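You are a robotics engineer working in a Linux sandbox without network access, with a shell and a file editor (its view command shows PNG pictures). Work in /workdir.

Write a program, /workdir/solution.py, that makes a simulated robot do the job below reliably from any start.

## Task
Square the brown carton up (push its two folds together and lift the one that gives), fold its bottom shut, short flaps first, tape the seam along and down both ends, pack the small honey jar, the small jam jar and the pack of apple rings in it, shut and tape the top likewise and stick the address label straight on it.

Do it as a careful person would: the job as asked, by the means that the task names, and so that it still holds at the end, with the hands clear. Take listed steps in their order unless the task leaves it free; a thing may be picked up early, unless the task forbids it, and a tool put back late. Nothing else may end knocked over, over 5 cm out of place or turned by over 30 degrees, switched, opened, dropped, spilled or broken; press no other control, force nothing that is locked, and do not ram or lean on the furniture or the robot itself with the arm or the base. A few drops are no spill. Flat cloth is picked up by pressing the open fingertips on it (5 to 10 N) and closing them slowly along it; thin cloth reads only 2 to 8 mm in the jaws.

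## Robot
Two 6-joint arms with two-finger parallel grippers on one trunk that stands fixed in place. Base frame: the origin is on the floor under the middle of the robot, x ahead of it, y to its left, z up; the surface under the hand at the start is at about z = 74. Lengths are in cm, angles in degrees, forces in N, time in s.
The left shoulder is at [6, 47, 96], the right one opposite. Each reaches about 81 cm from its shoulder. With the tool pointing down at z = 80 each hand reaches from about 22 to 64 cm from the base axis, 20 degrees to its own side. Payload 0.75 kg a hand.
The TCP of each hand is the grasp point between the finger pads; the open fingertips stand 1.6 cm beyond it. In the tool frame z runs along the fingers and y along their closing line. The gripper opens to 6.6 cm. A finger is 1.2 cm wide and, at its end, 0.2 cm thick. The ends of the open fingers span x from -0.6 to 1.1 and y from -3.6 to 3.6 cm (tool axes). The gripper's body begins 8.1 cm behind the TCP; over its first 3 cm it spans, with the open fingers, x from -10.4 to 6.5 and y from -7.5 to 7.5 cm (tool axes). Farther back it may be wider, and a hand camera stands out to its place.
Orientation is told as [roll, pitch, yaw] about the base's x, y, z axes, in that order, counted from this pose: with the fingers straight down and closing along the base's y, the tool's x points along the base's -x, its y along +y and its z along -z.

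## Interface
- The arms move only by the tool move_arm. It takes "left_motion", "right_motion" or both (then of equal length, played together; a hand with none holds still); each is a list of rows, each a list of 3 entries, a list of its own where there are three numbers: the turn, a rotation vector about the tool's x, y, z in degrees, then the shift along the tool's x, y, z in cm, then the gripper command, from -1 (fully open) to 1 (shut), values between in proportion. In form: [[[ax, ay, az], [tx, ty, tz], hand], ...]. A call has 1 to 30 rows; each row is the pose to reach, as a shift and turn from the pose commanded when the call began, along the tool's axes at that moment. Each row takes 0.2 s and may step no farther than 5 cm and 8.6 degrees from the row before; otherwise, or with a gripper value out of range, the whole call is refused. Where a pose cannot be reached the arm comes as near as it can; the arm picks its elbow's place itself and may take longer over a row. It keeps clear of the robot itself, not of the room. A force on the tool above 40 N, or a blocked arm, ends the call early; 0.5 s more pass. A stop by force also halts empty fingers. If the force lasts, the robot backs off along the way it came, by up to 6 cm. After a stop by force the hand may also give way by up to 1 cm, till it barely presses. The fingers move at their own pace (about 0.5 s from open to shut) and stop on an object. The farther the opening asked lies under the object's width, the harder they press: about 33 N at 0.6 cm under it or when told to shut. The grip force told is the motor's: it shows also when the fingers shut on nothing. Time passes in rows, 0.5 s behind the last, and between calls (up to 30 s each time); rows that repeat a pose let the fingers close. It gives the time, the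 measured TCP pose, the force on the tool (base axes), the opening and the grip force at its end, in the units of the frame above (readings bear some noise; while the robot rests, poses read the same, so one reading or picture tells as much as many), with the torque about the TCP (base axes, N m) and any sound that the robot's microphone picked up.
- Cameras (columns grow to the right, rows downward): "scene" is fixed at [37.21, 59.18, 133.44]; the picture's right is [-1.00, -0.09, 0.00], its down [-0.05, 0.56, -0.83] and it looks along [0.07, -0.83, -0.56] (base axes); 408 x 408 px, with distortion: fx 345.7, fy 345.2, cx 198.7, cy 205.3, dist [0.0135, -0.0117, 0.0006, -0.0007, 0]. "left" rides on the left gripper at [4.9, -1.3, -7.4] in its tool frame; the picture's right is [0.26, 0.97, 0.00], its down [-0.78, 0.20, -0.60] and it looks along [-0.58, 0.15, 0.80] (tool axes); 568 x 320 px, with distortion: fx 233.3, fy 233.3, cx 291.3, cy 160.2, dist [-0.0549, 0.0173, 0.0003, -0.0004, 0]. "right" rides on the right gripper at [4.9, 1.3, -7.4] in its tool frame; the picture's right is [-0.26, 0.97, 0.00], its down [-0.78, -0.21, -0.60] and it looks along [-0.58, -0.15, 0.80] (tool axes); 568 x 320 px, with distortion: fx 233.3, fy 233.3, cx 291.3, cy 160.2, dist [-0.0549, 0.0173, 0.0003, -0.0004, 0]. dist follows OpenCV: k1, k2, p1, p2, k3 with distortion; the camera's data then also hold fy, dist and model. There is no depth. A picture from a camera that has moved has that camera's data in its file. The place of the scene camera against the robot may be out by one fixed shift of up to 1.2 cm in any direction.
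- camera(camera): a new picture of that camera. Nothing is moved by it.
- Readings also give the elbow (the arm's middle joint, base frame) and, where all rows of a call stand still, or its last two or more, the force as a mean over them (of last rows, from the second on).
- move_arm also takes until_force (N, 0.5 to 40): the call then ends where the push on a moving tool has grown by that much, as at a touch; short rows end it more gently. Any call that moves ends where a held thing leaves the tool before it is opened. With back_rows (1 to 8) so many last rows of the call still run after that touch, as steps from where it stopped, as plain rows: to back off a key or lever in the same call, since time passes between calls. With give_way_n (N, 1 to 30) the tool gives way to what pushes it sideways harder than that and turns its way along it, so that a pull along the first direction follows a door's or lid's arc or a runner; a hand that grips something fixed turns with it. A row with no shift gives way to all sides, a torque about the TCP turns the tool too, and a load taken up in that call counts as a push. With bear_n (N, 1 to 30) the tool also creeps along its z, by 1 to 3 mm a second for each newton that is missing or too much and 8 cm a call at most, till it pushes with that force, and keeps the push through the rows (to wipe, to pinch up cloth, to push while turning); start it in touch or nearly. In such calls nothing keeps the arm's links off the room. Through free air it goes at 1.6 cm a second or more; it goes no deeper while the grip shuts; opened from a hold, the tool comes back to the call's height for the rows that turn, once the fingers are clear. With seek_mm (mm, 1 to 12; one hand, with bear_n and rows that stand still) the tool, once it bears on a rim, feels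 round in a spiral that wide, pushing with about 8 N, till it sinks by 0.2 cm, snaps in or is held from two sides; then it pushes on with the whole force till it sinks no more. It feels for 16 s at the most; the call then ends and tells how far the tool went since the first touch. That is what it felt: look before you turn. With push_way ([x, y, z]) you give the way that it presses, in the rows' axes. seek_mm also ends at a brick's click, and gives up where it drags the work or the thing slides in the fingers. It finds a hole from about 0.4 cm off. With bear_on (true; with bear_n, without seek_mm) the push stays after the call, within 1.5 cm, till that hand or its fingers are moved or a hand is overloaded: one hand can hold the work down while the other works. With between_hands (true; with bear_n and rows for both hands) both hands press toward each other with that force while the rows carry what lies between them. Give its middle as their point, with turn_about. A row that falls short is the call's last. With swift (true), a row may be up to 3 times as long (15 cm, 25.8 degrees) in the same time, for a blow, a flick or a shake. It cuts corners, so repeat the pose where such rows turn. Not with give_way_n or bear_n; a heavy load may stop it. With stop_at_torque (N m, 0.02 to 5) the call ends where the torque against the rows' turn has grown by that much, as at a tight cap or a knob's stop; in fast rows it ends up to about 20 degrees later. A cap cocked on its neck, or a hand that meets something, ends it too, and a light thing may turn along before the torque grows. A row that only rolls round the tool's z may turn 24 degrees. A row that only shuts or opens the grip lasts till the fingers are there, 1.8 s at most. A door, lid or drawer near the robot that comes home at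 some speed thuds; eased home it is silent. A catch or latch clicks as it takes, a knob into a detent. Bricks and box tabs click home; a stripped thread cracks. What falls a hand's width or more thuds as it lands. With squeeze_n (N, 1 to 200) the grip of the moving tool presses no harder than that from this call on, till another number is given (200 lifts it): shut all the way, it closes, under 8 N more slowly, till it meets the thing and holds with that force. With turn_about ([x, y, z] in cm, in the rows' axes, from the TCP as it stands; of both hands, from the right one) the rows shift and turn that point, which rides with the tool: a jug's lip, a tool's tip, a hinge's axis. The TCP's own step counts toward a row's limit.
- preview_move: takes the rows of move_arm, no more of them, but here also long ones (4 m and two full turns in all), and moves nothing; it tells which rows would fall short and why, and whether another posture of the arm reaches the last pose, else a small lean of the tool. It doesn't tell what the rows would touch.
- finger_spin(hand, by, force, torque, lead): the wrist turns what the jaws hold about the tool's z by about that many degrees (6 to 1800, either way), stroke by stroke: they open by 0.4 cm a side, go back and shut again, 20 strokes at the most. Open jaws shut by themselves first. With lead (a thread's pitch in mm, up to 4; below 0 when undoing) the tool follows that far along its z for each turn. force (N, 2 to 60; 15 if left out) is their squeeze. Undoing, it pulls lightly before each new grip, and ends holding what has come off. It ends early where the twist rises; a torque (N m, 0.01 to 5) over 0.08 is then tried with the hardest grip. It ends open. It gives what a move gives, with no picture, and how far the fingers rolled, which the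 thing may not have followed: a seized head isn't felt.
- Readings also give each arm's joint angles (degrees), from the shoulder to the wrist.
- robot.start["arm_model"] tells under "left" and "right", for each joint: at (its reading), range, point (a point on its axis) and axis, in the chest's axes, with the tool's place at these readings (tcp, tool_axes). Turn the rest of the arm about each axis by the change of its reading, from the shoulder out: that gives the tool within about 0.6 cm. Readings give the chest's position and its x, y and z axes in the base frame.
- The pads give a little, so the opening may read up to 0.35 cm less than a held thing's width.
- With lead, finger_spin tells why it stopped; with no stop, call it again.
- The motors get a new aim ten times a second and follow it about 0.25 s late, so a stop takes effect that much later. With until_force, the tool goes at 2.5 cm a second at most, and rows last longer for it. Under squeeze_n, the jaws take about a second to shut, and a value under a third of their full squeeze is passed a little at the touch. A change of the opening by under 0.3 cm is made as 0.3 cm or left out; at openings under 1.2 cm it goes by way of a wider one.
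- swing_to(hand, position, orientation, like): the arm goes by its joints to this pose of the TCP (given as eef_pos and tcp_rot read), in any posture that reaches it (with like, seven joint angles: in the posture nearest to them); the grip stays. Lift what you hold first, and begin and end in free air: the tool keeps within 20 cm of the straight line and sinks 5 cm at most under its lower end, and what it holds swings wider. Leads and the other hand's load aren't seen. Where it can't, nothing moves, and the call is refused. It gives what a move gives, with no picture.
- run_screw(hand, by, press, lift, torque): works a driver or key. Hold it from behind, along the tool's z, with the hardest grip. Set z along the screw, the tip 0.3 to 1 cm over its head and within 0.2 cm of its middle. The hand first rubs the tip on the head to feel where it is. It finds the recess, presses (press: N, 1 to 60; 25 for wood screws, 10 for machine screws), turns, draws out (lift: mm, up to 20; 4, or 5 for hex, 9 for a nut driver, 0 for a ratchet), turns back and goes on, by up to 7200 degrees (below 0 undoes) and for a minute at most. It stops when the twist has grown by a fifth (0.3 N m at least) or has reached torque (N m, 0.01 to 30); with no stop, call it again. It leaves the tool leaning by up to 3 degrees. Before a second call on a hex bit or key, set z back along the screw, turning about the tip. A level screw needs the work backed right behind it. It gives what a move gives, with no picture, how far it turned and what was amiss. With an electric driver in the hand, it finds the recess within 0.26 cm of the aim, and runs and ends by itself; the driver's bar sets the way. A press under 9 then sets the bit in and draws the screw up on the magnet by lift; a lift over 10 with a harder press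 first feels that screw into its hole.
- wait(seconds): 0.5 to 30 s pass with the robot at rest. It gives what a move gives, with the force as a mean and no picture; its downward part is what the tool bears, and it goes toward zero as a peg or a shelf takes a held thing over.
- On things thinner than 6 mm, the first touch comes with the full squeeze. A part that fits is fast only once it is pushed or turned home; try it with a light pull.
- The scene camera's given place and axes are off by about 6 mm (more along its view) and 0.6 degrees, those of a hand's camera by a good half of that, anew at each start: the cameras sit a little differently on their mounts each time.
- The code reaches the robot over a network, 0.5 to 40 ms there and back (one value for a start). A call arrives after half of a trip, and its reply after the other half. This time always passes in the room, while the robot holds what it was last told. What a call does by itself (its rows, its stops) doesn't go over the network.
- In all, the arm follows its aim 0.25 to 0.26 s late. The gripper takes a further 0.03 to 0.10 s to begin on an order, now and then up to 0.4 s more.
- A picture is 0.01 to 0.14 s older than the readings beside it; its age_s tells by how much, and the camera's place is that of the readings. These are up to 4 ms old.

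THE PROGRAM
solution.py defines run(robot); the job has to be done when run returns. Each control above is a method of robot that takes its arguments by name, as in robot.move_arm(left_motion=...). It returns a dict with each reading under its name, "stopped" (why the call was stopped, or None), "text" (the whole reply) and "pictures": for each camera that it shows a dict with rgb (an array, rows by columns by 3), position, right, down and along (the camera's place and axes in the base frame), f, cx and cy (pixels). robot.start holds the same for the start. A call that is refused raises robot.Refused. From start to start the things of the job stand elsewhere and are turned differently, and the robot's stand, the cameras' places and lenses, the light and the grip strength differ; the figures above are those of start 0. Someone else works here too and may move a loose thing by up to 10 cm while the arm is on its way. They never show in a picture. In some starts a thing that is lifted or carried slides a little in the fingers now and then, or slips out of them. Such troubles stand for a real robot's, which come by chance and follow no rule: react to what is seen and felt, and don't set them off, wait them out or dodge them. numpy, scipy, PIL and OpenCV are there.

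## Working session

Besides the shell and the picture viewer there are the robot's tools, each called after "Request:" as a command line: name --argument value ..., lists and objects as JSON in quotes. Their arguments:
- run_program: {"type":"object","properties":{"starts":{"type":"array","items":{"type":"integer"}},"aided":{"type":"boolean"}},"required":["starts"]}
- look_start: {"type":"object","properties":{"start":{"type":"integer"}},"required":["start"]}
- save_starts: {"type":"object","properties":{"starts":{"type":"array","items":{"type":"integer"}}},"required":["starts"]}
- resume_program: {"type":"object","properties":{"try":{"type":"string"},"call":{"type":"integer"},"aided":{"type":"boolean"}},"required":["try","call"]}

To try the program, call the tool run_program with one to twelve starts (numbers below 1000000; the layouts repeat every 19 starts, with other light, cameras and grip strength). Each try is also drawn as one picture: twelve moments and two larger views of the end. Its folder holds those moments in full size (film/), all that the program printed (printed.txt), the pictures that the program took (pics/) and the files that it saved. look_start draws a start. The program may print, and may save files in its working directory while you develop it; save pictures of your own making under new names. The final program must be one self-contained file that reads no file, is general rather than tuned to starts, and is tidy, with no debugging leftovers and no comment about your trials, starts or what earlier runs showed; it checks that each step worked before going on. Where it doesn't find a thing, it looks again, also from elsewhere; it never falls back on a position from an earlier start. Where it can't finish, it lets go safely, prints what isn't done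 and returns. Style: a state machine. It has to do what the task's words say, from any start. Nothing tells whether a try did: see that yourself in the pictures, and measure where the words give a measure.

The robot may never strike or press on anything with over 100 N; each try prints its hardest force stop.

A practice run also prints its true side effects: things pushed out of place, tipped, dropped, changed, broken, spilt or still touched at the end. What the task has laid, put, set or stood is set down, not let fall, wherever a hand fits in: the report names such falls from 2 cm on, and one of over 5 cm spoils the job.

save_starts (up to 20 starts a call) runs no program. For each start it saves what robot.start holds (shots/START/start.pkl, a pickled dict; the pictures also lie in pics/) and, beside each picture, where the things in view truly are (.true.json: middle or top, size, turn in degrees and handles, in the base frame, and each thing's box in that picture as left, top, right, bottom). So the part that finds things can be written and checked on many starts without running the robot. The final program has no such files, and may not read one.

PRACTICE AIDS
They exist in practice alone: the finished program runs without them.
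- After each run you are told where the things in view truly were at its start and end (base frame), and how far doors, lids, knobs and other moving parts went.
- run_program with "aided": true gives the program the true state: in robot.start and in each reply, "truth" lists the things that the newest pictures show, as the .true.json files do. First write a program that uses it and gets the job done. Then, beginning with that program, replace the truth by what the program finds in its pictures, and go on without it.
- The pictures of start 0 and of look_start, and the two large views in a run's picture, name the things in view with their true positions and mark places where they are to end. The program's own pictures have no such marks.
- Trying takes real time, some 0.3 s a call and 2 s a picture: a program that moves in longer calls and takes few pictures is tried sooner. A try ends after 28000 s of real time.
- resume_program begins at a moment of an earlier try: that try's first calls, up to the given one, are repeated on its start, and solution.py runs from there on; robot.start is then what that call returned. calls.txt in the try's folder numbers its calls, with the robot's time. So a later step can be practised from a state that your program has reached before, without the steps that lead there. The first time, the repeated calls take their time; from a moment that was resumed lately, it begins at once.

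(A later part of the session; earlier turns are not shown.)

```bash
cd /workdir && wc -l dev/src/*.py && cat dev/src/b_robot.py
```

```text
   148 dev/src/a_geometry.py
   338 dev/src/b_robot.py
   323 dev/src/c_vision.py
   136 dev/src/d_things.py
   147 dev/src/e_poses.py
   346 dev/src/f_bench.py
  1050 dev/src/g_job.py
  2488 total
# ---------------------------------------------------------------- the robot

OPEN = 6.6
TIP = 1.6  # the fingertips' place beyond the TCP
DOWN = np.diag([-1.0, 1, -1])


class Trouble(Exception):
    """A step did not turn out as it should."""


class Stopped(Trouble):
    """A move was cut short."""


def tip(point, R):
    """The tool pose that puts the middle between the fingertips at a point."""
    return pose(point - R[:, 2] * TIP, R)


@functools.lru_cache(None)
def hand_points(gap=OPEN):
    """Points on the outside of the fingers, their rail, the camera, the housing and the wrist."""
    points = [grid([-2.3, 2.3], np.linspace(-7.5, 7.5, 9), [-8.1, -11]), grid([4.3, 6.6], [-2.6, 0, 2.6], [-7.7, -10.2]),
              grid([-3.5, 3.5], [-3, 3], [-13, -16, -20])]
    points += [grid([x], [-3, 0, 3], [z]) for x, z in ((-7, -12.5), (-8.7, -11.5), (-10.4, -10.5), (-13, -13), (-12, -15.5))]
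    for back in (0, 1, 2, 3, 4.5, 6, 7.4):
        points.append(grid(vec(-1, 0, 1) * (0.6 + 0.324 * back), vec(-1, 1) * (gap / 2 + 0.2 + 0.306 * back), [TIP - back]))
    return np.vstack(points)


def clearance(points, solids):
    """The least distance from the points to the solids, each a pose, half sizes and a radius around them."""
    places, halves, radii = (np.array(column) for column in zip(*solids))
    x, y, z = (abs(places[:, :3, i] @ points.T - (places[:, :3, i] * places[:, :3, 3]).sum(1)[:, None]) - halves[:, i, None] for i in range(3))
    inside = np.minimum(np.maximum(np.maximum(x, y), z), 0)
    return ((np.sqrt(sum(np.maximum(beyond, 0) ** 2 for beyond in (x, y, z))) + inside).min(1) - radii).min()


class Arm:
    """One arm: its kinematics, what its readings are off by and what it was last told."""

    UPPER, FORE, HAND, BEND = 30.585, 30.0, 19.972, 11.225
    FLANGE = ry(-90) @ DOWN
    LOW, HIGH = vec(-175, -104, 2, -175, -105, -175), vec(175, 70, 172, 175, 126, 175)
    SAG = vec(0, -1.03, -0.33, 0, 0, 0)  # by how much a command has to lead a joint: against weight,
    PLAY = vec(0.17, 1.0, 0.45, 0.28, 0.3, 0.22)  # against friction,
    STIFFNESS = vec(2.9, 4.3, 3.6, 1.15, 1.8, 0.38)  # and against a load (N m per degree)

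    def __init__(self, hand, reply):
        self.hand = hand
        self.shoulder = vec(6, 47 if hand == "left" else -47, 96)
        self.base = pose(self.shoulder)
        self.signs = vec(-1, 1, 1, -1, 1, -1) if hand == "left" else np.ones(6)
        self.offset = np.zeros(6)
        self.trend = np.zeros(6)
        self.jaws = OPEN
        self.read(reply)
        self.rest()

    def read(self, reply):
        turn = Rotation.from_euler("xyz", reply[f"{self.hand}_tcp_rot"], degrees=True).as_matrix()
        self.told = pose(reply[f"{self.hand}_eef_pos"], turn @ DOWN)
        self.reading = self.refined(self.told, np.delete(reply[f"{self.hand}_joint angles"], 2) * self.signs)
        self.gap = reply[f"{self.hand}_finger_gap"]

    def refined(self, told, reading):
        q = self.solve(self.base @ shifted(told, -self.shoulder), reading)
        return reading if abs(q - reading).max() > 3 else q

    def as_told(self, reading):
        """The tool pose that the robot itself reckons from these joint readings."""
        return self.chain(reading, pose(self.shoulder))[0]

    def rest(self):
        """Note that the arm is commanded to where it is."""
        self.command, self.goal, self.load = self.told, self.tool, np.zeros(6)

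    def settle(self):
        """Stay right here from now on, without leading the joints against their friction."""
        self.goal, self.trend = self.tool, np.zeros(6)

    @property
    def q(self):
        return self.reading + self.offset

    @property
    def tool(self):
        return self.forward(self.q)

    def chain(self, q, base=None):
        """The tool's pose, a point on each joint's axis, and these axes."""
        base = self.base if base is None else base
        waist = base[:3, :3] @ rz(q[0])
        elbow = base[:3, 3] + waist @ ry(q[1] + self.BEND) @ Z * self.UPPER
        fore = waist @ ry(q[1] + q[2] - 90)
        wrist = elbow + fore[:, 0] * self.FORE
        rolled = fore @ rx(q[3])
        bent = rolled @ ry(q[4])
        R = bent @ rx(q[5]) @ self.FLANGE
        return (pose(wrist + R[:, 2] * self.HAND, R), np.array([base[:3, 3]] * 2 + [elbow] + [wrist] * 3),
                np.array([waist[:, 2], waist[:, 1], waist[:, 1], fore[:, 0], rolled[:, 1], bent[:, 0]]))

    def forward(self, q):
        return self.chain(q)[0]

    def solve(self, M, near=None):
        """Joint angles for a tool pose; with near, those of the nearer wrist posture. Out of reach, the elbow overshoots."""
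        M = inverse(self.base) @ M
        d = M[:3, 3] - M[:3, 2] * self.HAND
        length = np.linalg.norm(d)
        span = min(max(length, 5), self.UPPER + self.FORE - 0.02)
        dip = np.degrees(np.arccos(d[2] / length))
        a, b = np.degrees(np.arccos([(m * m + span * span - n * n) / (2 * m * span)
                                     for m, n in ((self.UPPER, self.FORE), (self.FORE, self.UPPER))]))
        W = (rz(heading(d)) @ ry(dip + b - 90)).T @ M[:3, :3] @ self.FLANGE.T
        wrist = np.degrees([np.arctan2(W[1, 0], -W[2, 0]), np.arccos(min(max(W[0, 0], -1), 1)), np.arctan2(W[0, 1], W[0, 2])])
        q = vec(heading(d), dip - a - self.BEND, a + b + self.BEND - 4 * abs(length - span), *wrist)
        if near is None:
            return q
        return min((near + wrap(option - near) for option in (q, self.flipped(q))), key=lambda o: abs(o - near).sum())

    @staticmethod
    def flipped(q):
        return wrap(q * vec(1, 1, 1, 1, -1, 1) + vec(0, 0, 0, 180, 0, 180))

    def margin(self, q):
        """Degrees left to the nearest joint limit or to the stretched elbow."""
        return min((q - self.offset - self.LOW).min(), (self.HIGH - q + self.offset).min(), q[2] - 22)

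    def slack(self, M):
        """Degrees by which a pose lies within reach and away from the straight wrist."""
        q = self.solve(M)
        return min(self.margin(q * (1, 1, 1, 0, 1, 0)), q[4] - 6)

    def reach(self, M, near):
        """Joint angles within the limits for a tool pose; where need be, the tool leans about its fingertips."""
        q = self.solve(M, near)
        if self.margin(q) >= 1:
            return q

        def miss(q):
            N = self.forward(q)
            return np.r_[apply(N, Z * TIP) - apply(M, Z * TIP), to_rotvec(N[:3, :3].T @ M[:3, :3]) / 25]

        low, high = np.maximum(self.LOW + self.offset, vec(-999, -999, 22, -999, -999, -999)) + 1, self.HIGH + self.offset - 1
        best = least_squares(miss, np.clip(q, low + 0.01, high - 0.01), bounds=(low, high), xtol=1e-4)
        if np.linalg.norm(best.fun) > 1.3:
            raise Trouble(f"the {self.hand} hand does not reach {M[:3, 3].round()}")
        return best.x

    def posture(self, way):
        """The joint angles at the start of a way from which all of it is best followed."""
        first = self.solve(way[0])
        poses = [blend(A, B, s) for A, B in zip(way, way[1:]) for s in np.linspace(0, 1, int(distance(A, B)[1] / 25) + 3)[1:]]
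        options = []
        for start in (first, self.flipped(first)):
            joints = list(itertools.accumulate(poses, lambda q, M: self.solve(M, q), initial=start))
            least = min(self.margin(np.r_[0, 0, 90, q[3:]]) for q in joints)
            options.append((100 * min(least, 5) + 10 * min(least, 30) - abs(start - self.q).sum(), start))
        return self.reach(way[0], max(options, key=lambda option: option[0])[1])

    def between(self, A, B, near=None):
        """Evenly spaced joint angles from pose A to pose B, in those wrist postures that lie closest together."""
        a, b = self.solve(A, near), self.solve(B)
        pairs = itertools.product([a, self.flipped(a)] if near is None else [a], [b, self.flipped(b)])
        a, b = min(pairs, key=lambda pair: abs(pair[1] - pair[0]).sum() - 50 * sum(min(self.margin(q), 0) for q in pair))
        a, b = self.reach(A, a), self.reach(B, b)
        return np.linspace(a, b, int(abs(b - a).max() / 10) + 3)

    def glide_way(self, A, B):
        return [self.forward(q) for q in self.between(A, B)]

    def body(self, q, gap=OPEN):
        """Points on the hand and along the forearm."""
        M, joints, _ = self.chain(q)
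        fore = np.linspace(joints[3], joints[2], 6)
        return np.vstack([apply(M, hand_points(gap)), fore - 3.5 * Z, fore + 3 * Y, fore - 3 * Y])

    def commands(self, targets):
        """The poses to command so that the tool gets to each target's pose and exerts its load there."""
        q, trend, out = self.q, self.trend, []
        for M, load, _ in targets:
            new = self.reach(M, q)
            moving = abs(new - q) > 0.06
            trend, q = np.where(moving, np.sign(new - q), trend), np.where(moving, new, q)
            _, joints, axes = self.chain(new)
            torque = np.cross(axes, M[:3, 3] - joints) @ load[:3] / 100 + axes @ load[3:]
            lead = new - self.offset + self.SAG + self.PLAY * trend + torque / self.STIFFNESS
            out.append((self.as_told(np.clip(lead, self.LOW + 0.1, self.HIGH - 0.1)), trend))
        return out

    def stations(self, poses, loads, jaws):
        """A way as a list of (pose, load, opening) that begins with the present one; None keeps a value."""
        poses = np.reshape(self.goal if poses is None else poses, (-1, 4, 4))
        loads = np.atleast_2d(self.load if loads is None else np.asarray(loads, float))
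        loads = np.pad(loads, ((0, 0), (0, 6 - loads.shape[1])))
        openings = np.atleast_1d(self.jaws if jaws is None else jaws)
        first = (self.goal, self.load, self.jaws if len(openings) > 1 else openings[0])
        return [first] + [tuple(v[min(i, len(v) - 1)] for v in (poses, loads, openings)) for i in range(len(poses))]


class Rig:
    """Moves both arms by true tool poses and by the forces that the tools are to exert."""

    def __init__(self, robot):
        self.robot = robot
        self.arms = {hand: Arm(hand, robot.start) for hand in HANDS}
        self.heard = []

    def call(self, control, **arguments):
        try:
            reply = getattr(self.robot, control)(**arguments)
        except self.robot.Refused as refusal:
            raise Trouble(f"{control} was refused: {refusal}") from refusal
        for arm in self.arms.values():
            arm.read(reply)
        for line in reply["text"].splitlines():
            if line.startswith("heard:"):
                self.heard += [sound.strip() for sound in line[6:].split(",")]
        return reply

    def wait(self, seconds):
        self.call("wait", seconds=seconds)

    def swing(self, hand, q, splits=3):
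        """Go to a posture by the joints; a swing that is refused is made in halves."""
        arm = self.arms[hand]
        M = arm.as_told(q - arm.offset)
        turn = Rotation.from_matrix(M[:3, :3] @ DOWN).as_euler("xyz", degrees=True)
        try:
            reply = self.call("swing_to", hand=hand, position=M[:3, 3].tolist(), orientation=turn.tolist(),
                              like=np.insert((q - arm.offset) * arm.signs, 2, 0).tolist())
        except Trouble:
            if not splits:
                raise
            self.swing(hand, (arm.q + q) / 2, splits - 1)
            return self.swing(hand, q, splits - 1)
        arm.command, arm.goal, arm.load = M, arm.forward(q), np.zeros(6)
        if reply["stopped"]:
            arm.rest()
            raise Stopped(reply["stopped"])

    def go(self, hand, poses=None, force=None, jaws=None, **options):
        self.move({hand: (poses, force, jaws)}, **options)

    def glide(self, hand, M, **options):
        """Carry something to a pose so that the joints turn evenly. Rows cannot pass the straight wrist, a swing can."""
        arm = self.arms[hand]
        joints = arm.between(arm.goal, M, arm.q)
        straight = [i for i, q in enumerate(joints[:-1]) if abs(q[4]) < 14]
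        if straight:
            self.go(hand, [arm.forward(q) for q in joints[:max(straight[0], 1)]], turn=8, **options)
            joints = joints[straight[-1] + 1:]
            self.swing(hand, joints[0])
        self.go(hand, [arm.forward(q) for q in joints], turn=8, **options)

    def move(self, ways, step=2.5, turn=6.0, hold=0, insist=False, **options):
        """Play a way (poses, loads, openings) for one hand or for each, in rows of at most step and turn.

        With insist it goes on after a few stops, as the joints' friction alone can cause them.
        """
        stations = {hand: self.arms[hand].stations(*way) for hand, way in ways.items()}
        count = max(map(len, stations.values()))
        stations = {hand: way + way[-1:] * (count - len(way)) for hand, way in stations.items()}
        targets = {hand: [] for hand in ways}
        for i in range(1, count):
            pairs = {hand: way[i - 1:i + 1] for hand, way in stations.items()}
            rows = max(np.max(vec(*distance(a[0], b[0]), np.linalg.norm(b[1] - a[1]), 1) / (step, turn, 2, 1)) for a, b in pairs.values())
            for hand, (a, b) in pairs.items():
                targets[hand] += [(blend(a[0], b[0], s), a[1] + (b[1] - a[1]) * s, a[2] + (b[2] - a[2]) * s)
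                                  for s in np.linspace(0, 1, int(rows + 0.999) + 1)[1:]]
        targets = {hand: way + way[-1:] * hold for hand, way in targets.items()}
        for _ in range(6):
            done = self.play(targets, insist, options)
            if done is None:
                return
            targets = {hand: way[done:] for hand, way in targets.items()}
        raise Stopped("the move is cut short again and again")

    def play(self, targets, insist, options):
        """Send the targets as rows. Returns None, or the target to go on from after a harmless stop."""
        commands = {hand: self.arms[hand].commands(way) for hand, way in targets.items()}
        last, rows = {hand: self.arms[hand].command for hand in targets}, []
        for i in range(len(next(iter(targets.values())))):
            parts = max(np.max(vec(*distance(last[hand], commands[hand][i][0])) / (4.9, 8.4)) for hand in targets)
            for s in np.linspace(0, 1, int(parts) + 2)[1:]:
                rows.append((i, {hand: blend(last[hand], commands[hand][i][0], s) for hand in targets}))
            last = rows[-1][1]
        for first in range(0, len(rows), 30):
            batch, motions = rows[first:first + 30], {}
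            for hand in targets:
                steps = [(inverse(self.arms[hand].command) @ poses[hand], targets[hand][i][2]) for i, poses in batch]
                motions[f"{hand}_motion"] = [[to_rotvec(D[:3, :3]).tolist(), D[:3, 3].tolist(), float(1 - 2 * np.clip(jaws / OPEN, 0, 1))]
                                             for D, jaws in steps]
            reply = self.call("move_arm", **motions, **options)
            cut = reply["stopped"] or next((line for line in reply["text"].splitlines() if "hand out of reach" in line), None)
            row = re.search(r"stopped in row (\d+)", cut or "")
            i, poses = batch[min(int(row[1]), len(batch)) - 1 if row else -1]
            for hand in targets:
                arm = self.arms[hand]
                (arm.goal, arm.load, arm.jaws), arm.command, arm.trend = targets[hand][i], poses[hand], commands[hand][i][1]
                if cut:
                    arm.rest()
            empty = cut and all(targets[hand][i][2] > 0.5 for hand in targets if f"({hand} hand)" in cut)
            if cut and (empty if "left the tool" in cut else insist):
                return i
            if cut:
                raise Stopped(cut)
        return None

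    def free(self, hand, joints, solids, gap=OPEN):
        """The least clearance from the solids while the joints go straight from each posture to the next."""
        arm = self.arms[hand]
        between = [q for a, b in zip(joints, joints[1:]) for q in np.linspace(a, b, int(abs((b - a) * (3, 3, 2, 1, 1, 0.7)).max() / 9) + 2)]
        return min(clearance(arm.body(q, gap), solids) for q in between)

    def travel(self, hand, way, solids):
        """Swing through free air to the first pose of a way, in the posture that suits all of it."""
        arm = self.arms[hand]
        goal = arm.posture(way)
        inward = [vec(0, 0, 0), vec(0, 0, 8), vec(-3, 0, 16), vec(-6, arm.shoulder[1] / 5, 22), vec(-10, arm.shoulder[1] / 2.5, 25)]
        ends = [[q for q in (arm.solve(shifted(arm.forward(end), d), end) for d in inward) if arm.margin(q) > 0] or [end] for end in (arm.q, goal)]
        needed = min(3.0, *(clearance(arm.body(q), solids) - 0.3 for q in (arm.q, goal)))
        best = None
        for i, j in sorted(itertools.product(*(range(len(e)) for e in ends)), key=lambda pair: (max(pair), sum(pair))):
            joints = [arm.q, ends[0][i], ends[1][j], goal]
            room = self.free(hand, joints, solids)
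            if best is None or room > best[0]:
                best = room, joints
            if room >= needed:
                break
        for a, b in zip(best[1], best[1][1:]):
            if abs(b - a).max() > 0.01:
                for q in np.linspace(a, b, int(abs((b - a) * (1.5, 1.5, 1.5, 1, 1, 0.4)).max() / 75) + 2)[1:]:
                    self.swing(hand, q)
```

```bash
cd /workdir && cat runs/089_start438/printed.txt | head -80; sed -n 470,530p runs/089_start438/calls.txt | cut -c1-260
```

```text
put_in: swing_to was refused: it found no way there; nothing moved
put_in: swing_to was refused: it found no way there; nothing moved
put_in: swing_to was refused: it found no way there; nothing moved
put_in: swing_to was refused: it found no way there; nothing moved
put_in: swing_to was refused: it found no way there; nothing moved
put_in: swing_to was refused: it found no way there; nothing moved
put_in: swing_to was refused: it found no way there; nothing moved
put_in: swing_to was refused: it found no way there; nothing moved
put_in: swing_to was refused: it found no way there; nothing moved
put_in: swing_to was refused: it found no way there; nothing moved
put_in: swing_to was refused: it found no way there; nothing moved
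put_in: swing_to was refused: it found no way there; nothing moved
put_in: tried too often
Not finished: the goods are not all packed; its top is not taped shut; the label is not stuck on
470 732.5 s wait
471 732.5 s camera
472 734.6 s swing_to
473 735.7 s swing_to
474 736.7 s swing_to
475 737.5 s swing_to
476 740.2 s move_arm
477 741.6 s swing_to
478 743.1 s swing_to
479 743.1 s camera
480 744.1 s wait
481 744.2 s camera
482 745.2 s wait
483 745.2 s camera
484 747.4 s swing_to
485 748.5 s swing_to
486 749.5 s swing_to
487 750.3 s swing_to
488 753.1 s move_arm
489 754.5 s swing_to
490 755.9 s swing_to
491 755.9 s camera
492 757.0 s wait
493 757.0 s camera
494 758.0 s wait
495 758.1 s camera
496 760.2 s swing_to
497 761.3 s swing_to
498 762.2 s swing_to
499 763.1 s swing_to
500 765.7 s move_arm
501 767.1 s swing_to
502 768.5 s swing_to
503 768.5 s camera
504 769.6 s wait
505 769.6 s camera
506 770.7 s wait
507 770.7 s camera
508 772.8 s swing_to
509 774.0 s swing_to
510 774.9 s swing_to
511 775.7 s swing_to
512 778.3 s move_arm
513 779.8 s swing_to
514 781.2 s swing_to
515 781.2 s camera
516 782.3 s wait
517 782.3 s camera
518 783.4 s wait
519 783.4 s camera
520 785.4 s swing_to
521 786.5 s swing_to
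522 787.4 s swing_to
523 788.3 s swing_to
524 790.9 s move_arm
525 792.3 s swing_to
526 793.7 s swing_to
527 793.7 s camera
528 794.8 s wait
529 794.8 s camera
530 795.8 s wait
```

```bash
cd /workdir && sed -n 1,420p dev/src/g_job.py
```

```text
# ---------------------------------------------------------------- the job

FLAT = grid(np.linspace(-17, 17, 18), np.linspace(-12, 12, 13), [0.5])
GUN_ASIDE = -50  # the y at which the tape gun is out of the flat carton's way
STEPS = ("the carton is not squared up", "its bottom is not taped shut", "the goods are not all packed", "its top is not taped shut",
         "the label is not stuck on", "the tape gun is not back in its place")
MOST_VISITS = collections.defaultdict(lambda: 10, assess=110, recover=16, align=24, choose_good=30, hand_over=12, put_in=12, take_stock=16,
                                      fold_short=14, fetch_gun=12, find_good=16, stand_jar=12, survey=4)


class Job(Bench):
    """The state machine. Each state is a method that returns the name of the next one."""

    def __init__(self, robot):
        super().__init__(robot)
        self.visits = collections.Counter()
        self.spot = None  # where the standing carton is worked on
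        self.gun_home = None
        self.barred = []  # places at which the gun could not be laid down
        self.gun_held = gun_in_hand(HANGING)
        self.gun_fallen = False
        self.gun_kind = GUN  # how it lies then
        self.strips = 0  # laid on the side that is up
        self.fresh_tape = False  # whether the last of them is still to be checked
        self.taped = 0  # sides
        self.labelled = False
        self.good = None  # the one that is being packed
        self.packed = []
        self.disturbed = False  # whether one of these has fallen in
        self.doubts = collections.Counter()  # how often each thing has seemed to be gone

    def run(self):
        state = "survey"
        while state != "done":
            state = self.step(state)

    def step(self, state):
        self.visits[state] += 1
        if self.visits[state] > MOST_VISITS[state]:
            print(f"{state}: tried too often")
            return "give_up"
        try:
            return getattr(self, state)()
        except Exception as trouble:
            print(f"{state}: {trouble}")
            return "recover"

    def assess(self):
        """Look at the carton and choose the step that it needs next."""
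        if self.carton is None:
            return "survey"
        if self.labelled:
            return "fetch_gun" if self.gun_fallen else "done"
        if self.gun_home is None or self.lost - self.astray:
            return "take_stock"
        self.find_carton()
        if self.astray:
            return "find_good"
        if self.fresh_tape:
            return "check_tape"
        if self.gun_fallen and self.taped < 2:
            return "fetch_gun"
        needed = [FEEDER, *GOODS] + [GUN] * (self.taped < 2)
        self.lost = {thing.name for thing in needed if thing.name in self.places and self.doubts[thing.name] < 3 and self.gone(thing)}
        if self.lost:
            self.doubts.update(self.lost)
            return "take_stock"
        if self.lying:
            return "stand_up" if self.carton[3] > 82 else "align"
        upright = on_bottom(self.carton)
        if self.taped > upright:
            return "take_label" if upright else "turn_over"
        packing = upright and len(self.packed) < len(GOODS)
        leeway = vec(1.5, 1.5, 5) * (1 if packing or self.wrist_room(self.frame) < 3 else 1.7)
        if self.carton[NEAR_LONG] < 25 and np.any(abs(self.carton[:3] - self.spot) > leeway):
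            return "turn_round"
        if packing:
            return "choose_good"
        if self.carton[SHORTS].min() < 35:
            return "fold_short"
        if self.carton[FAR_LONG] < 25:
            return "fold_far_long"
        return "fold_near_long" if self.carton[NEAR_LONG] < 25 else "press_shut"

    def recover(self):
        """After a setback: put back what is still held, and draw both hands away."""
        for hand, hold in list(self.holds.items()):
            if not self.holding(hand):
                if hold.what in self.places:
                    self.places[hold.what] = np.r_[self.arms[hand].tool[:2, 3], self.places[hold.what][2:]]
                self.gun_fallen |= hold.what == GUN.name
                self.astray |= {hold.what} & set(PACKING)
                self.barred = []
                del self.holds[hand]
            elif hold.what == GUN.name:
                return "return_gun"
            else:
                self.put_back(hand)
        for hand in HANDS:
            self.withdraw(hand)
        if self.perches:
            self.park(*HANDS)
        return "assess"

    def put_back(self, hand):
        """Set what a hand holds down where the hand took it."""
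        M, here = self.holds[hand].pose, self.arms[hand].tool
        if distance(here, M)[0] > 3:
            height = max(here[2, 3], M[2, 3] + 8, 102 if self.holds[hand].what in PACKING else 0)
            self.rig.go(hand, shifted(here, Z * (height - here[2, 3])), 0)
            self.rig.glide(hand, shifted(M, Z * (height - M[2, 3])))
            self.rig.go(hand, shifted(M, 2 * Z))
        self.rig.go(hand, M, 0, step=0.5)
        self.release(hand, self.arms[hand].gap + 3)

    def give_up(self):
        """Let go of everything as gently as can be, and tell what is not done."""
        for hand in HANDS * 3:
            with contextlib.suppress(Trouble):
                if self.holding(hand) and self.holds[hand].what == GUN.name:
                    self.lay_gun_down()
                elif self.holding(hand):
                    self.put_back(hand)
        for hand in HANDS:
            with contextlib.suppress(Trouble):
                if hand in self.holds:
                    self.release(hand, OPEN)
                self.withdraw(hand)
        done = (self.carton is not None and not self.lying, self.taped > 0, len(self.packed) == len(GOODS), self.taped > 1,
                self.labelled, not self.gun_fallen)
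        print("Not finished:", "; ".join(step for step, is_done in zip(STEPS, done) if not is_done))
        return "done"

    # ------------------------------------------------------------ taking stock

    def survey(self):
        """Learn from views of the flat carton what the arms and cameras are off by."""
        self.choose_perches(self.eyes.take("scene"))
        self.park(*HANDS)
        pictures = self.look()
        if self.visits["survey"] > 1:
            pictures = self.views("right", WORK_ZONE, 3, scatter=10)
        place = next((place for place in (self.find_flat([picture]) for picture in pictures) if place is not None), None)
        if place is None:
            raise Trouble("the carton is not found")
        for hand in HANDS:
            pictures += self.views(hand, vec(*place[:2], TABLE), 8)
            self.park(hand)
        pictures.append(self.eyes.take("scene"))
        place, support = self.eyes.calibrate(CARTON, lying_carton, place, pictures)
        if not supported(support) or not supported(support[-1:]):
            raise Trouble("the views of the carton do not agree")
        self.near_edge = table_edge(pictures, X, np.arange(18, 38, 0.25), np.arange(-50, 26, 2))
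        self.right_edge = table_edge(pictures, Y, np.arange(-95, -58, 0.25), self.near_edge + np.arange(3, 22, 0.5))
        self.carton = self.before = np.r_[place, 2]
        return "take_stock"

    def take_stock(self):
        """Find the things that have not been seen yet or are no longer at their places."""
        at_home = self.gun_home is None or np.array_equal(self.gun_home, self.places[GUN.name])
        for hand, things in (("right", [GUN]), ("left", [FEEDER, BOARD, PACK, HONEY, JAM])):
            wanted = [thing for thing in things if thing.name in self.lost - self.astray or thing.name not in [*self.places, *self.packed]]
            if wanted:
                self.find_things(wanted, hand)
        if at_home:
            self.gun_home = self.places[GUN.name]
        return "assess"

    # ------------------------------------------------------------ squaring the carton up

    def squaring_choices(self, C):
        """For the carton lying at C: the room for the right hand, then the best lean of the left one and the best slide."""
        solids = self.solids()
        yield self.room("right", [C @ fold_lift(2), backed(C @ fold_lift(2, 1), 4)], solids, HALF_OPEN), 0
        room, lean = max((min(self.room("left", [C @ fold_stop(2, lean, slide) for slide in (0, -0.7)], solids, HALF_OPEN), 2)
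                          - abs(lean - 20) / 40, lean) for lean in (15, 20, 25))
        yield room, lean
        overbent = apply(C, carton_points(lying_carton((0, 0, 0, 135))))
        yield max((min(self.room("left", [C @ fold_stop(corner, lean, slide * ramp(corner, 45, 85)) for corner in (55, 70, 85, 95)], solids, HALF_OPEN),
                       self.room("right", [C @ fold_lift(corner, slide * ramp(corner, 45, 85)) for corner in (15, 30, 70, 135)], solids, HALF_OPEN),
                       clearance(overbent + slide * C[:3, 0], solids), self.best_pinch(C @ pose((slide - 7, 0, 0)))[0], 2) - slide / 40,
                   slide) for slide in (0, 4, 8, 12))

    def best_pinch(self, T):
        """The room and the way for taking the tube that lies at T by a flap."""
        ways = [[T @ M for M in flap_pinch(turn)] for turn in (0, 15, 30)]
        return max(((min(self.room("right", way, self.solids(), 5.3), 2), way) for way in ways), key=lambda option: option[0])

    def align(self):
        """Slide the flat carton to where both hands have room at its folds."""
        if self.carton[3] > 12 or self.visits["align"] > 5 + 3 * self.visits["square"]:
            return "square"
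        C, here, solids = self.frame, self.carton[:3], self.solids()
        columns = [(M, half + 30 * Z, radius) for M, half, radius in solids]
        now = min(clearance(apply(C, FLAT), columns), 0.8)

        def apart(places):
            return 2.5 + 5 * (clearance(np.vstack([apply(planar(*place), FLAT) for place in places]), columns) - now)

        def track(place):
            tracks = ([here + (place - here) * s + bulge * 4 * s * (1 - s) for s in np.linspace(0, 1, 7)] for bulge in grid([0, -3, 3], [0, -2, 2], [0]))
            return max(tracks, key=lambda places: min(apart(places), 2))

        def rooms(place):
            yield apply(planar(*place), grid([-19, 19], [-2, 2], [0]))[:, 0].min() - max(self.near_edge - 2, 26)
            yield apart([place])
            yield from (room for room, _ in self.squaring_choices(planar(*place)))
            yield apart(track(place))

        places = [here] + [place for place in grid(np.arange(36, 55, 1.5), np.arange(-32, -4, 1.5), range(-120, -29, 6))
                           if np.any(abs(place - here) > (1, 1, 6))]
        target, room = best_of(places, lambda place: 0.02 * np.linalg.norm((place - here) * (1, 1, 0.3)) + 0.7 * (place is not here), rooms, 2)
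        if room < 0.8 and self.places[GUN.name][1] > GUN_ASIDE - 5:
            return "clear_gun"
        if target is here:
            return "square"
        contact = apply(C, (2, 0, 2 * CARD))
        ahead, moves = unit((contact - self.arms["right"].shoulder) * (1, 1, 0)), [planar(*place) @ inverse(C) for place in track(target)]
        options = [tip(contact + 0.6 * sin(lean) * Z, leaning(lean, ahead, -ahead)) for lean in (0, 12, 24)]
        M = max(options, key=lambda M: min(self.room("right", [M, moves[-1] @ M], solids), 2))
        way = [D @ M for D in moves]
        self.approach("right", [backed(M, 9)] + way)
        self.rig.go("right", backed(M, 1.5))
        self.rig.go("right", M, -14 * Z, step=0.5)
        for _ in range(3):
            pull = way[-1][:3, 3] - way[0][:3, 3]
            self.rig.go("right", way, -14 * Z + 5 * pull / max(np.linalg.norm(pull), 3), step=1, turn=3, hold=1)
            self.carton = np.r_[target, 2]
            self.find_carton()
            M = way[-1]
            way = [M, planar(*target) @ inverse(self.frame) @ M]
            if np.all(abs(self.carton[:3] - target) < (0.7, 0.7, 2.5)) or self.room("right", way[1:], solids) < 0:
                break
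        self.rig.go("right", [backed(M, 1), backed(M, 9)], 0)
        self.park("right")
        return "assess"

    def clear_gun(self):
        """Slide the tape gun aside, out of the carton's way."""
        M = self.grip_gun()
        shift = min(GUN_ASIDE - self.places[GUN.name][1], -7) * Y
        self.rig.go("right", [shifted(M, 0.2 * Z), shifted(M, shift + 0.2 * Z), shifted(M, shift)], step=1, squeeze_n=200)
        self.places[GUN.name] = self.places[GUN.name] + np.r_[shift, 0]
        self.release("right", 4.6)
        self.rig.go("right", shifted(M, shift + 10 * Z))
        self.park("right")
        return "assess"

    def square(self):
        """Push the folds together and lift the right one, with the left hand as a stop."""
        C, start = self.frame, self.carton[3] if self.carton[3] > 8 else 2
        u = C[:3, 0]
        _, lean, slide = (choice for _, choice in self.squaring_choices(C))
        ready = {"left": C @ fold_stop(start, lean, -0.9), "right": C @ fold_lift(start, 1.2)}
        self.travel("left", [backed(ready["left"], 12), ready["left"], C @ fold_stop(85, lean, slide)])
        self.approach("right", [backed(ready["right"], 12), ready["right"], C @ fold_lift(45), C @ fold_lift(138, slide)])
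        self.rig.move({hand: (shifted(backed(M, 0.5), Z), 0, HALF_OPEN) for hand, M in ready.items()})
        self.rig.move({hand: (M, -2 * Z, None) for hand, M in ready.items()}, step=0.5, hold=1, insist=True)
        self.rig.move({"left": (C @ fold_stop(start, lean, 0.1), 2 * u - 2 * Z, None), "right": (C @ fold_lift(start), -5 * u - Z, None)},
                      step=0.4, hold=1, insist=True)
        self.arms["left"].settle()

        def push(corner):
            return np.interp(corner, [8, 17, 24, 32, 45, 75], [19 + 2 * min(self.visits["square"], 4), 15, 11, 8, 6, 4])

        def lift(corners, stops=None, slides=0):
            self.rig.move({"left": (stops, [push(corner) * u / 2 - 2 * Z * (stops is None) for corner in corners], None),
                           "right": ([C @ fold_lift(*stage) for stage in np.broadcast(corners, slides)],
                                     [-push(corner) * u - 5 * Z * ramp(corner, 30, 85) for corner in corners], None)}, step=0.4, hold=1, insist=True)
            if abs(self.miss("right") @ u) > 2.5:
                raise Trouble("the carton does not open")

        lift([start])
        C = shifted(C, u * np.clip(self.miss("right") @ u, -2, 1))
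        for corners in ((5, 8, 12), (17, 24, 32, 45)):
            if corners[-1] > start:
                lift([corner for corner in corners if corner > start])
        self.carton[3] = max(start, 45)
        self.confirm_carton(3)
        corners = np.linspace(max(start, 45), 85, 5)
        slides = np.linspace(0, slide, 5)
        stay = self.arms["left"].goal @ inverse(fold_stop(start, lean))
        lift(corners, [stay @ fold_stop(corner, lean, shift) for corner, shift in zip(corners, slides)], slides)
        self.carton += np.r_[slide * u[:2], 0, 85 - self.carton[3]]
        self.confirm_carton(3)
        return "overbend"

    def overbend(self):
        """Bend the tube over so far that it springs back square."""
        C = self.arms["right"].goal @ inverse(fold_lift(85))
        M, u = self.arms["left"].goal @ inverse(fold_stop(85)) @ fold_stop(95), C[:3, 0]
        self.rig.move({"left": (M, u, None), "right": (C @ fold_lift(95), -3 * u - 8 * Z, None)}, step=0.5, turn=3, insist=True)
        self.carton[3] = 95
        self.rig.wait(4)
        self.rig.go("left", backed(M, 3), 0, step=0.5, insist=True)
        self.rig.go("left", [shifted(backed(M, 4), 12 * Z), shifted(backed(M, 8), 22 * Z)], insist=True)
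        self.confirm_carton(3)
        self.rig.go("right", [C @ fold_lift(corner) for corner in (105, 112, 122, 132, 139)], -2 * u - 8 * Z, step=0.5, insist=True)
        self.rig.wait(5)
        back = [shifted(C @ fold_lift(corner), u + Z) for corner in (135, 120, 105, 90)]
        self.rig.go("right", back + [backed(C @ fold_lift(85), 12)], 0, step=1.5)
        self.carton[3] = 88
        self.park(*HANDS)
        return "assess"

    def wrist_room(self, F):
        """With the carton's rim at F, how far the taping hand stays from the counter."""
        poses = [F @ gun_at(*stage[:3]) @ inverse(self.gun_held) for stage in TO_WALL + UP_WALL]
        return clearance(np.vstack([apply(M, hand_points()) for M in poses]), self.counter())

    def work_spot(self, rim, leftmost=-8):
        """Where the carton, with its rim at this height, is best folded and taped: x, y and yaw."""
        emptied = GOODS if rim == RIM_ON_BOTTOM else ()
        beside_gun = self.solids((GUN, *emptied))
        solids = beside_gun + GUN.solids(self.gun_home)
        guns = [gun_at(*stage[:3]) for stage in TO_WALL[1:] + UP_WALL[1:] + DOWN_WALL[-2:] + CUT[-1:] + AWAY]
        outline = carton_points(standing_carton(vec(0, 0, 0, rim, 90, 0, 0, 0, 0))) - rim * Z

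        def rooms(place):
            F = planar(*place, rim)
            yield place[0] - self.near_edge - 6
            yield clearance(apply(F, outline), self.solids() + solids) - 1
            yield self.wrist_room(F) - 2.5
            yield self.room("right", [F @ G @ inverse(self.gun_held) for G in guns], beside_gun, 2.3)
            yield clearance(np.vstack([apply(F @ G, GUN_POINTS) for G in guns]), beside_gun)
            yield self.room("left", [F @ M for M in (long_ramp(1, 0), long_ramp(1, 82), longs_hold(45)[0], longs_hold(90)[0], side_hold(0.6))], solids)
            yield self.room("right", [F @ M for M in (short_hook(1, 0), short_hook(-1, 0), short_hook(-1, 104), long_ramp(-1, 0), long_ramp(-1, 82))], solids)
            if rim == RIM_ON_FLAPS:
                yield min(self.room(hand, [F @ pose((0, 0, -6)) @ corner_grip(end, 40, away) for away in (0, 4)], solids)
                          for hand, end in zip(HANDS, (-1, 1)))

        places = grid(np.arange(36, 45), np.arange(-26, leftmost + 1), range(-66, -33, 4))
        return best_of(places, lambda place: 0.03 * np.linalg.norm((place - (39, -17, -50)) * (1, 1, 0.3)), rooms, 2)

    def stand_up(self):
        """Take the tube by a bottom flap and stand it bottom up."""
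        C, corner = self.frame, self.carton[3]
        _, way = self.best_pinch(C @ pose((14 * cos(corner) - 7, 0, 14 * sin(corner) - 14)))
        M = way[-1]
        middle = C @ pose((7 * cos(corner) - 7, 0, CARD + 7 * sin(corner)))
        self.spot, _ = self.work_spot(RIM_ON_FLAPS)
        held = inverse(middle) @ M
        lifted = [shifted(M, 5 * Z), shifted(about(M[:3, 3], C[:3, 0], -20) @ M, 16 * Z)]
        down = planar(*self.spot, TABLE + 11.9) @ pose(R=rx(-90)) @ held
        self.approach("right", way + lifted + self.arms["right"].glide_way(lifted[-1], shifted(down, 9 * Z)))
        self.rig.go("right", way, jaws=5.3, step=1.5, turn=4)
        self.grip("right", "carton", 200, 0.05, 0.8)
        self.carton = np.r_[self.spot, RIM_ON_FLAPS, 180 - corner, np.zeros(4)]
        self.rig.go("right", lifted, step=1.5, turn=4)
        self.rig.glide("right", shifted(down, 9 * Z))
        self.rig.go("right", shifted(down, 2 * Z))
        self.rig.go("right", down, step=0.5)
        self.release("right", 4.5)
        self.rig.go("right", shifted(down, 9 * Z))
        self.park("right")
        return "assess"

    # ------------------------------------------------------------ shutting one side

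    def fold_short(self):
        """Hook a short flap that still stands and bend it well over."""
        F, end, angles = self.frame, 1 if self.carton[FAR_SHORT] < 35 else -1, np.linspace(0, 104, 18)
        way = [F @ short_hook(end, angle) for angle in angles]
        self.approach("right", [shifted(way[0], 6 * Z)] + way[::6])
        self.rig.go("right", shifted(way[0], Z), jaws=0, hold=1)
        self.rig.go("right", way[0], -9 * Z, step=0.5)
        self.rig.go("right", way, [-Z * np.interp(angle, [10, 55, 85], [10, 9, 3]) - 2 * end * cos(angle) * F[:3, 0] for angle in angles], step=0.5)
        self.rig.wait(3)
        self.rig.go("right", shifted(way[-1], 13 * Z), 0)
        self.carton[FAR_SHORT if end > 0 else NEAR_SHORT] = 55
        self.park("right")
        return "assess"

    def wedge(self, hand, side):
        """Lay a hand across a long flap and wedge that inward. Returns the way back."""
        F, angles = self.frame, np.linspace(0, 82, 21)
        way = [F @ long_ramp(side, angle) for angle in angles]
        back = -way[0][:3, 2]
        self.travel(hand, [shifted(way[0], 4 * back + 6 * Z)] + way[::5])
        if hand == "right":
            self.confirm_carton()
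        self.rig.go(hand, shifted(way[0], 1.2 * Z), jaws=0, hold=1)
        self.rig.go(hand, way[0], -8 * Z, step=0.5)
        self.rig.go(hand, way, [-Z * np.interp(angle, [30, 70], [11, 6]) - 2 * side * cos(angle) * F[:3, 1] for angle in angles], step=0.5)
        self.carton[SHORTS] = 84
        self.carton[FAR_LONG if side > 0 else NEAR_LONG] = 46
        return [shifted(way[i], 1.5 * Z) for i in (16, 12, 8)] + [shifted(way[8], 7 * back + 7 * Z)]

    def fold_far_long(self):
        """Hold both short flaps down with the right hand and fold the far long one over them with the left."""
        F = self.frame
        self.approach("right", [F @ shorts_hold(12), F @ shorts_hold(0)])
        self.rig.go("right", F @ shorts_hold(5))
        self.rig.go("right", F @ shorts_hold(-0.1, -4.6), -5 * Z, step=0.5)
        back = self.wedge("left", 1)
        self.rig.go("right", [F @ shorts_hold(10, -3), F @ shorts_hold(14, 4)], 0)
        self.rig.wait(4)
        self.rig.go("left", back, 0, step=1.5)
        self.park(*HANDS)
        return "assess"

    def fold_near_long(self):
        back = self.wedge("right", -1)
        self.rig.wait(4)
        self.rig.go("right", back, 0, step=1.5)
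        self.park("right")
        return "assess"

    def press_shut(self):
        """Press both long flaps flat with the left hand, which stays on them."""
        F = self.frame
        angles = (45, 55, 65, 75, 90)
        way, openings = zip(*((F @ M, opening) for M, opening in map(longs_hold, angles)))
        self.approach("left", [shifted(way[0], 8 * Z), way[-1], F @ side_hold(0.6)])
        self.rig.go("left", shifted(way[0], 1.5 * Z))
        self.rig.go("left", way[0], -8 * Z, step=0.5)
        self.rig.go("left", way, [-Z * np.interp(angle, [45, 90], [9, 19]) for angle in angles], openings, step=0.4, hold=1)
        self.carton[LONGS + SHORTS] = 90
        self.find_carton()
        if self.miss("left")[2] > 1 or self.carton[LONGS].min() < 75:
```

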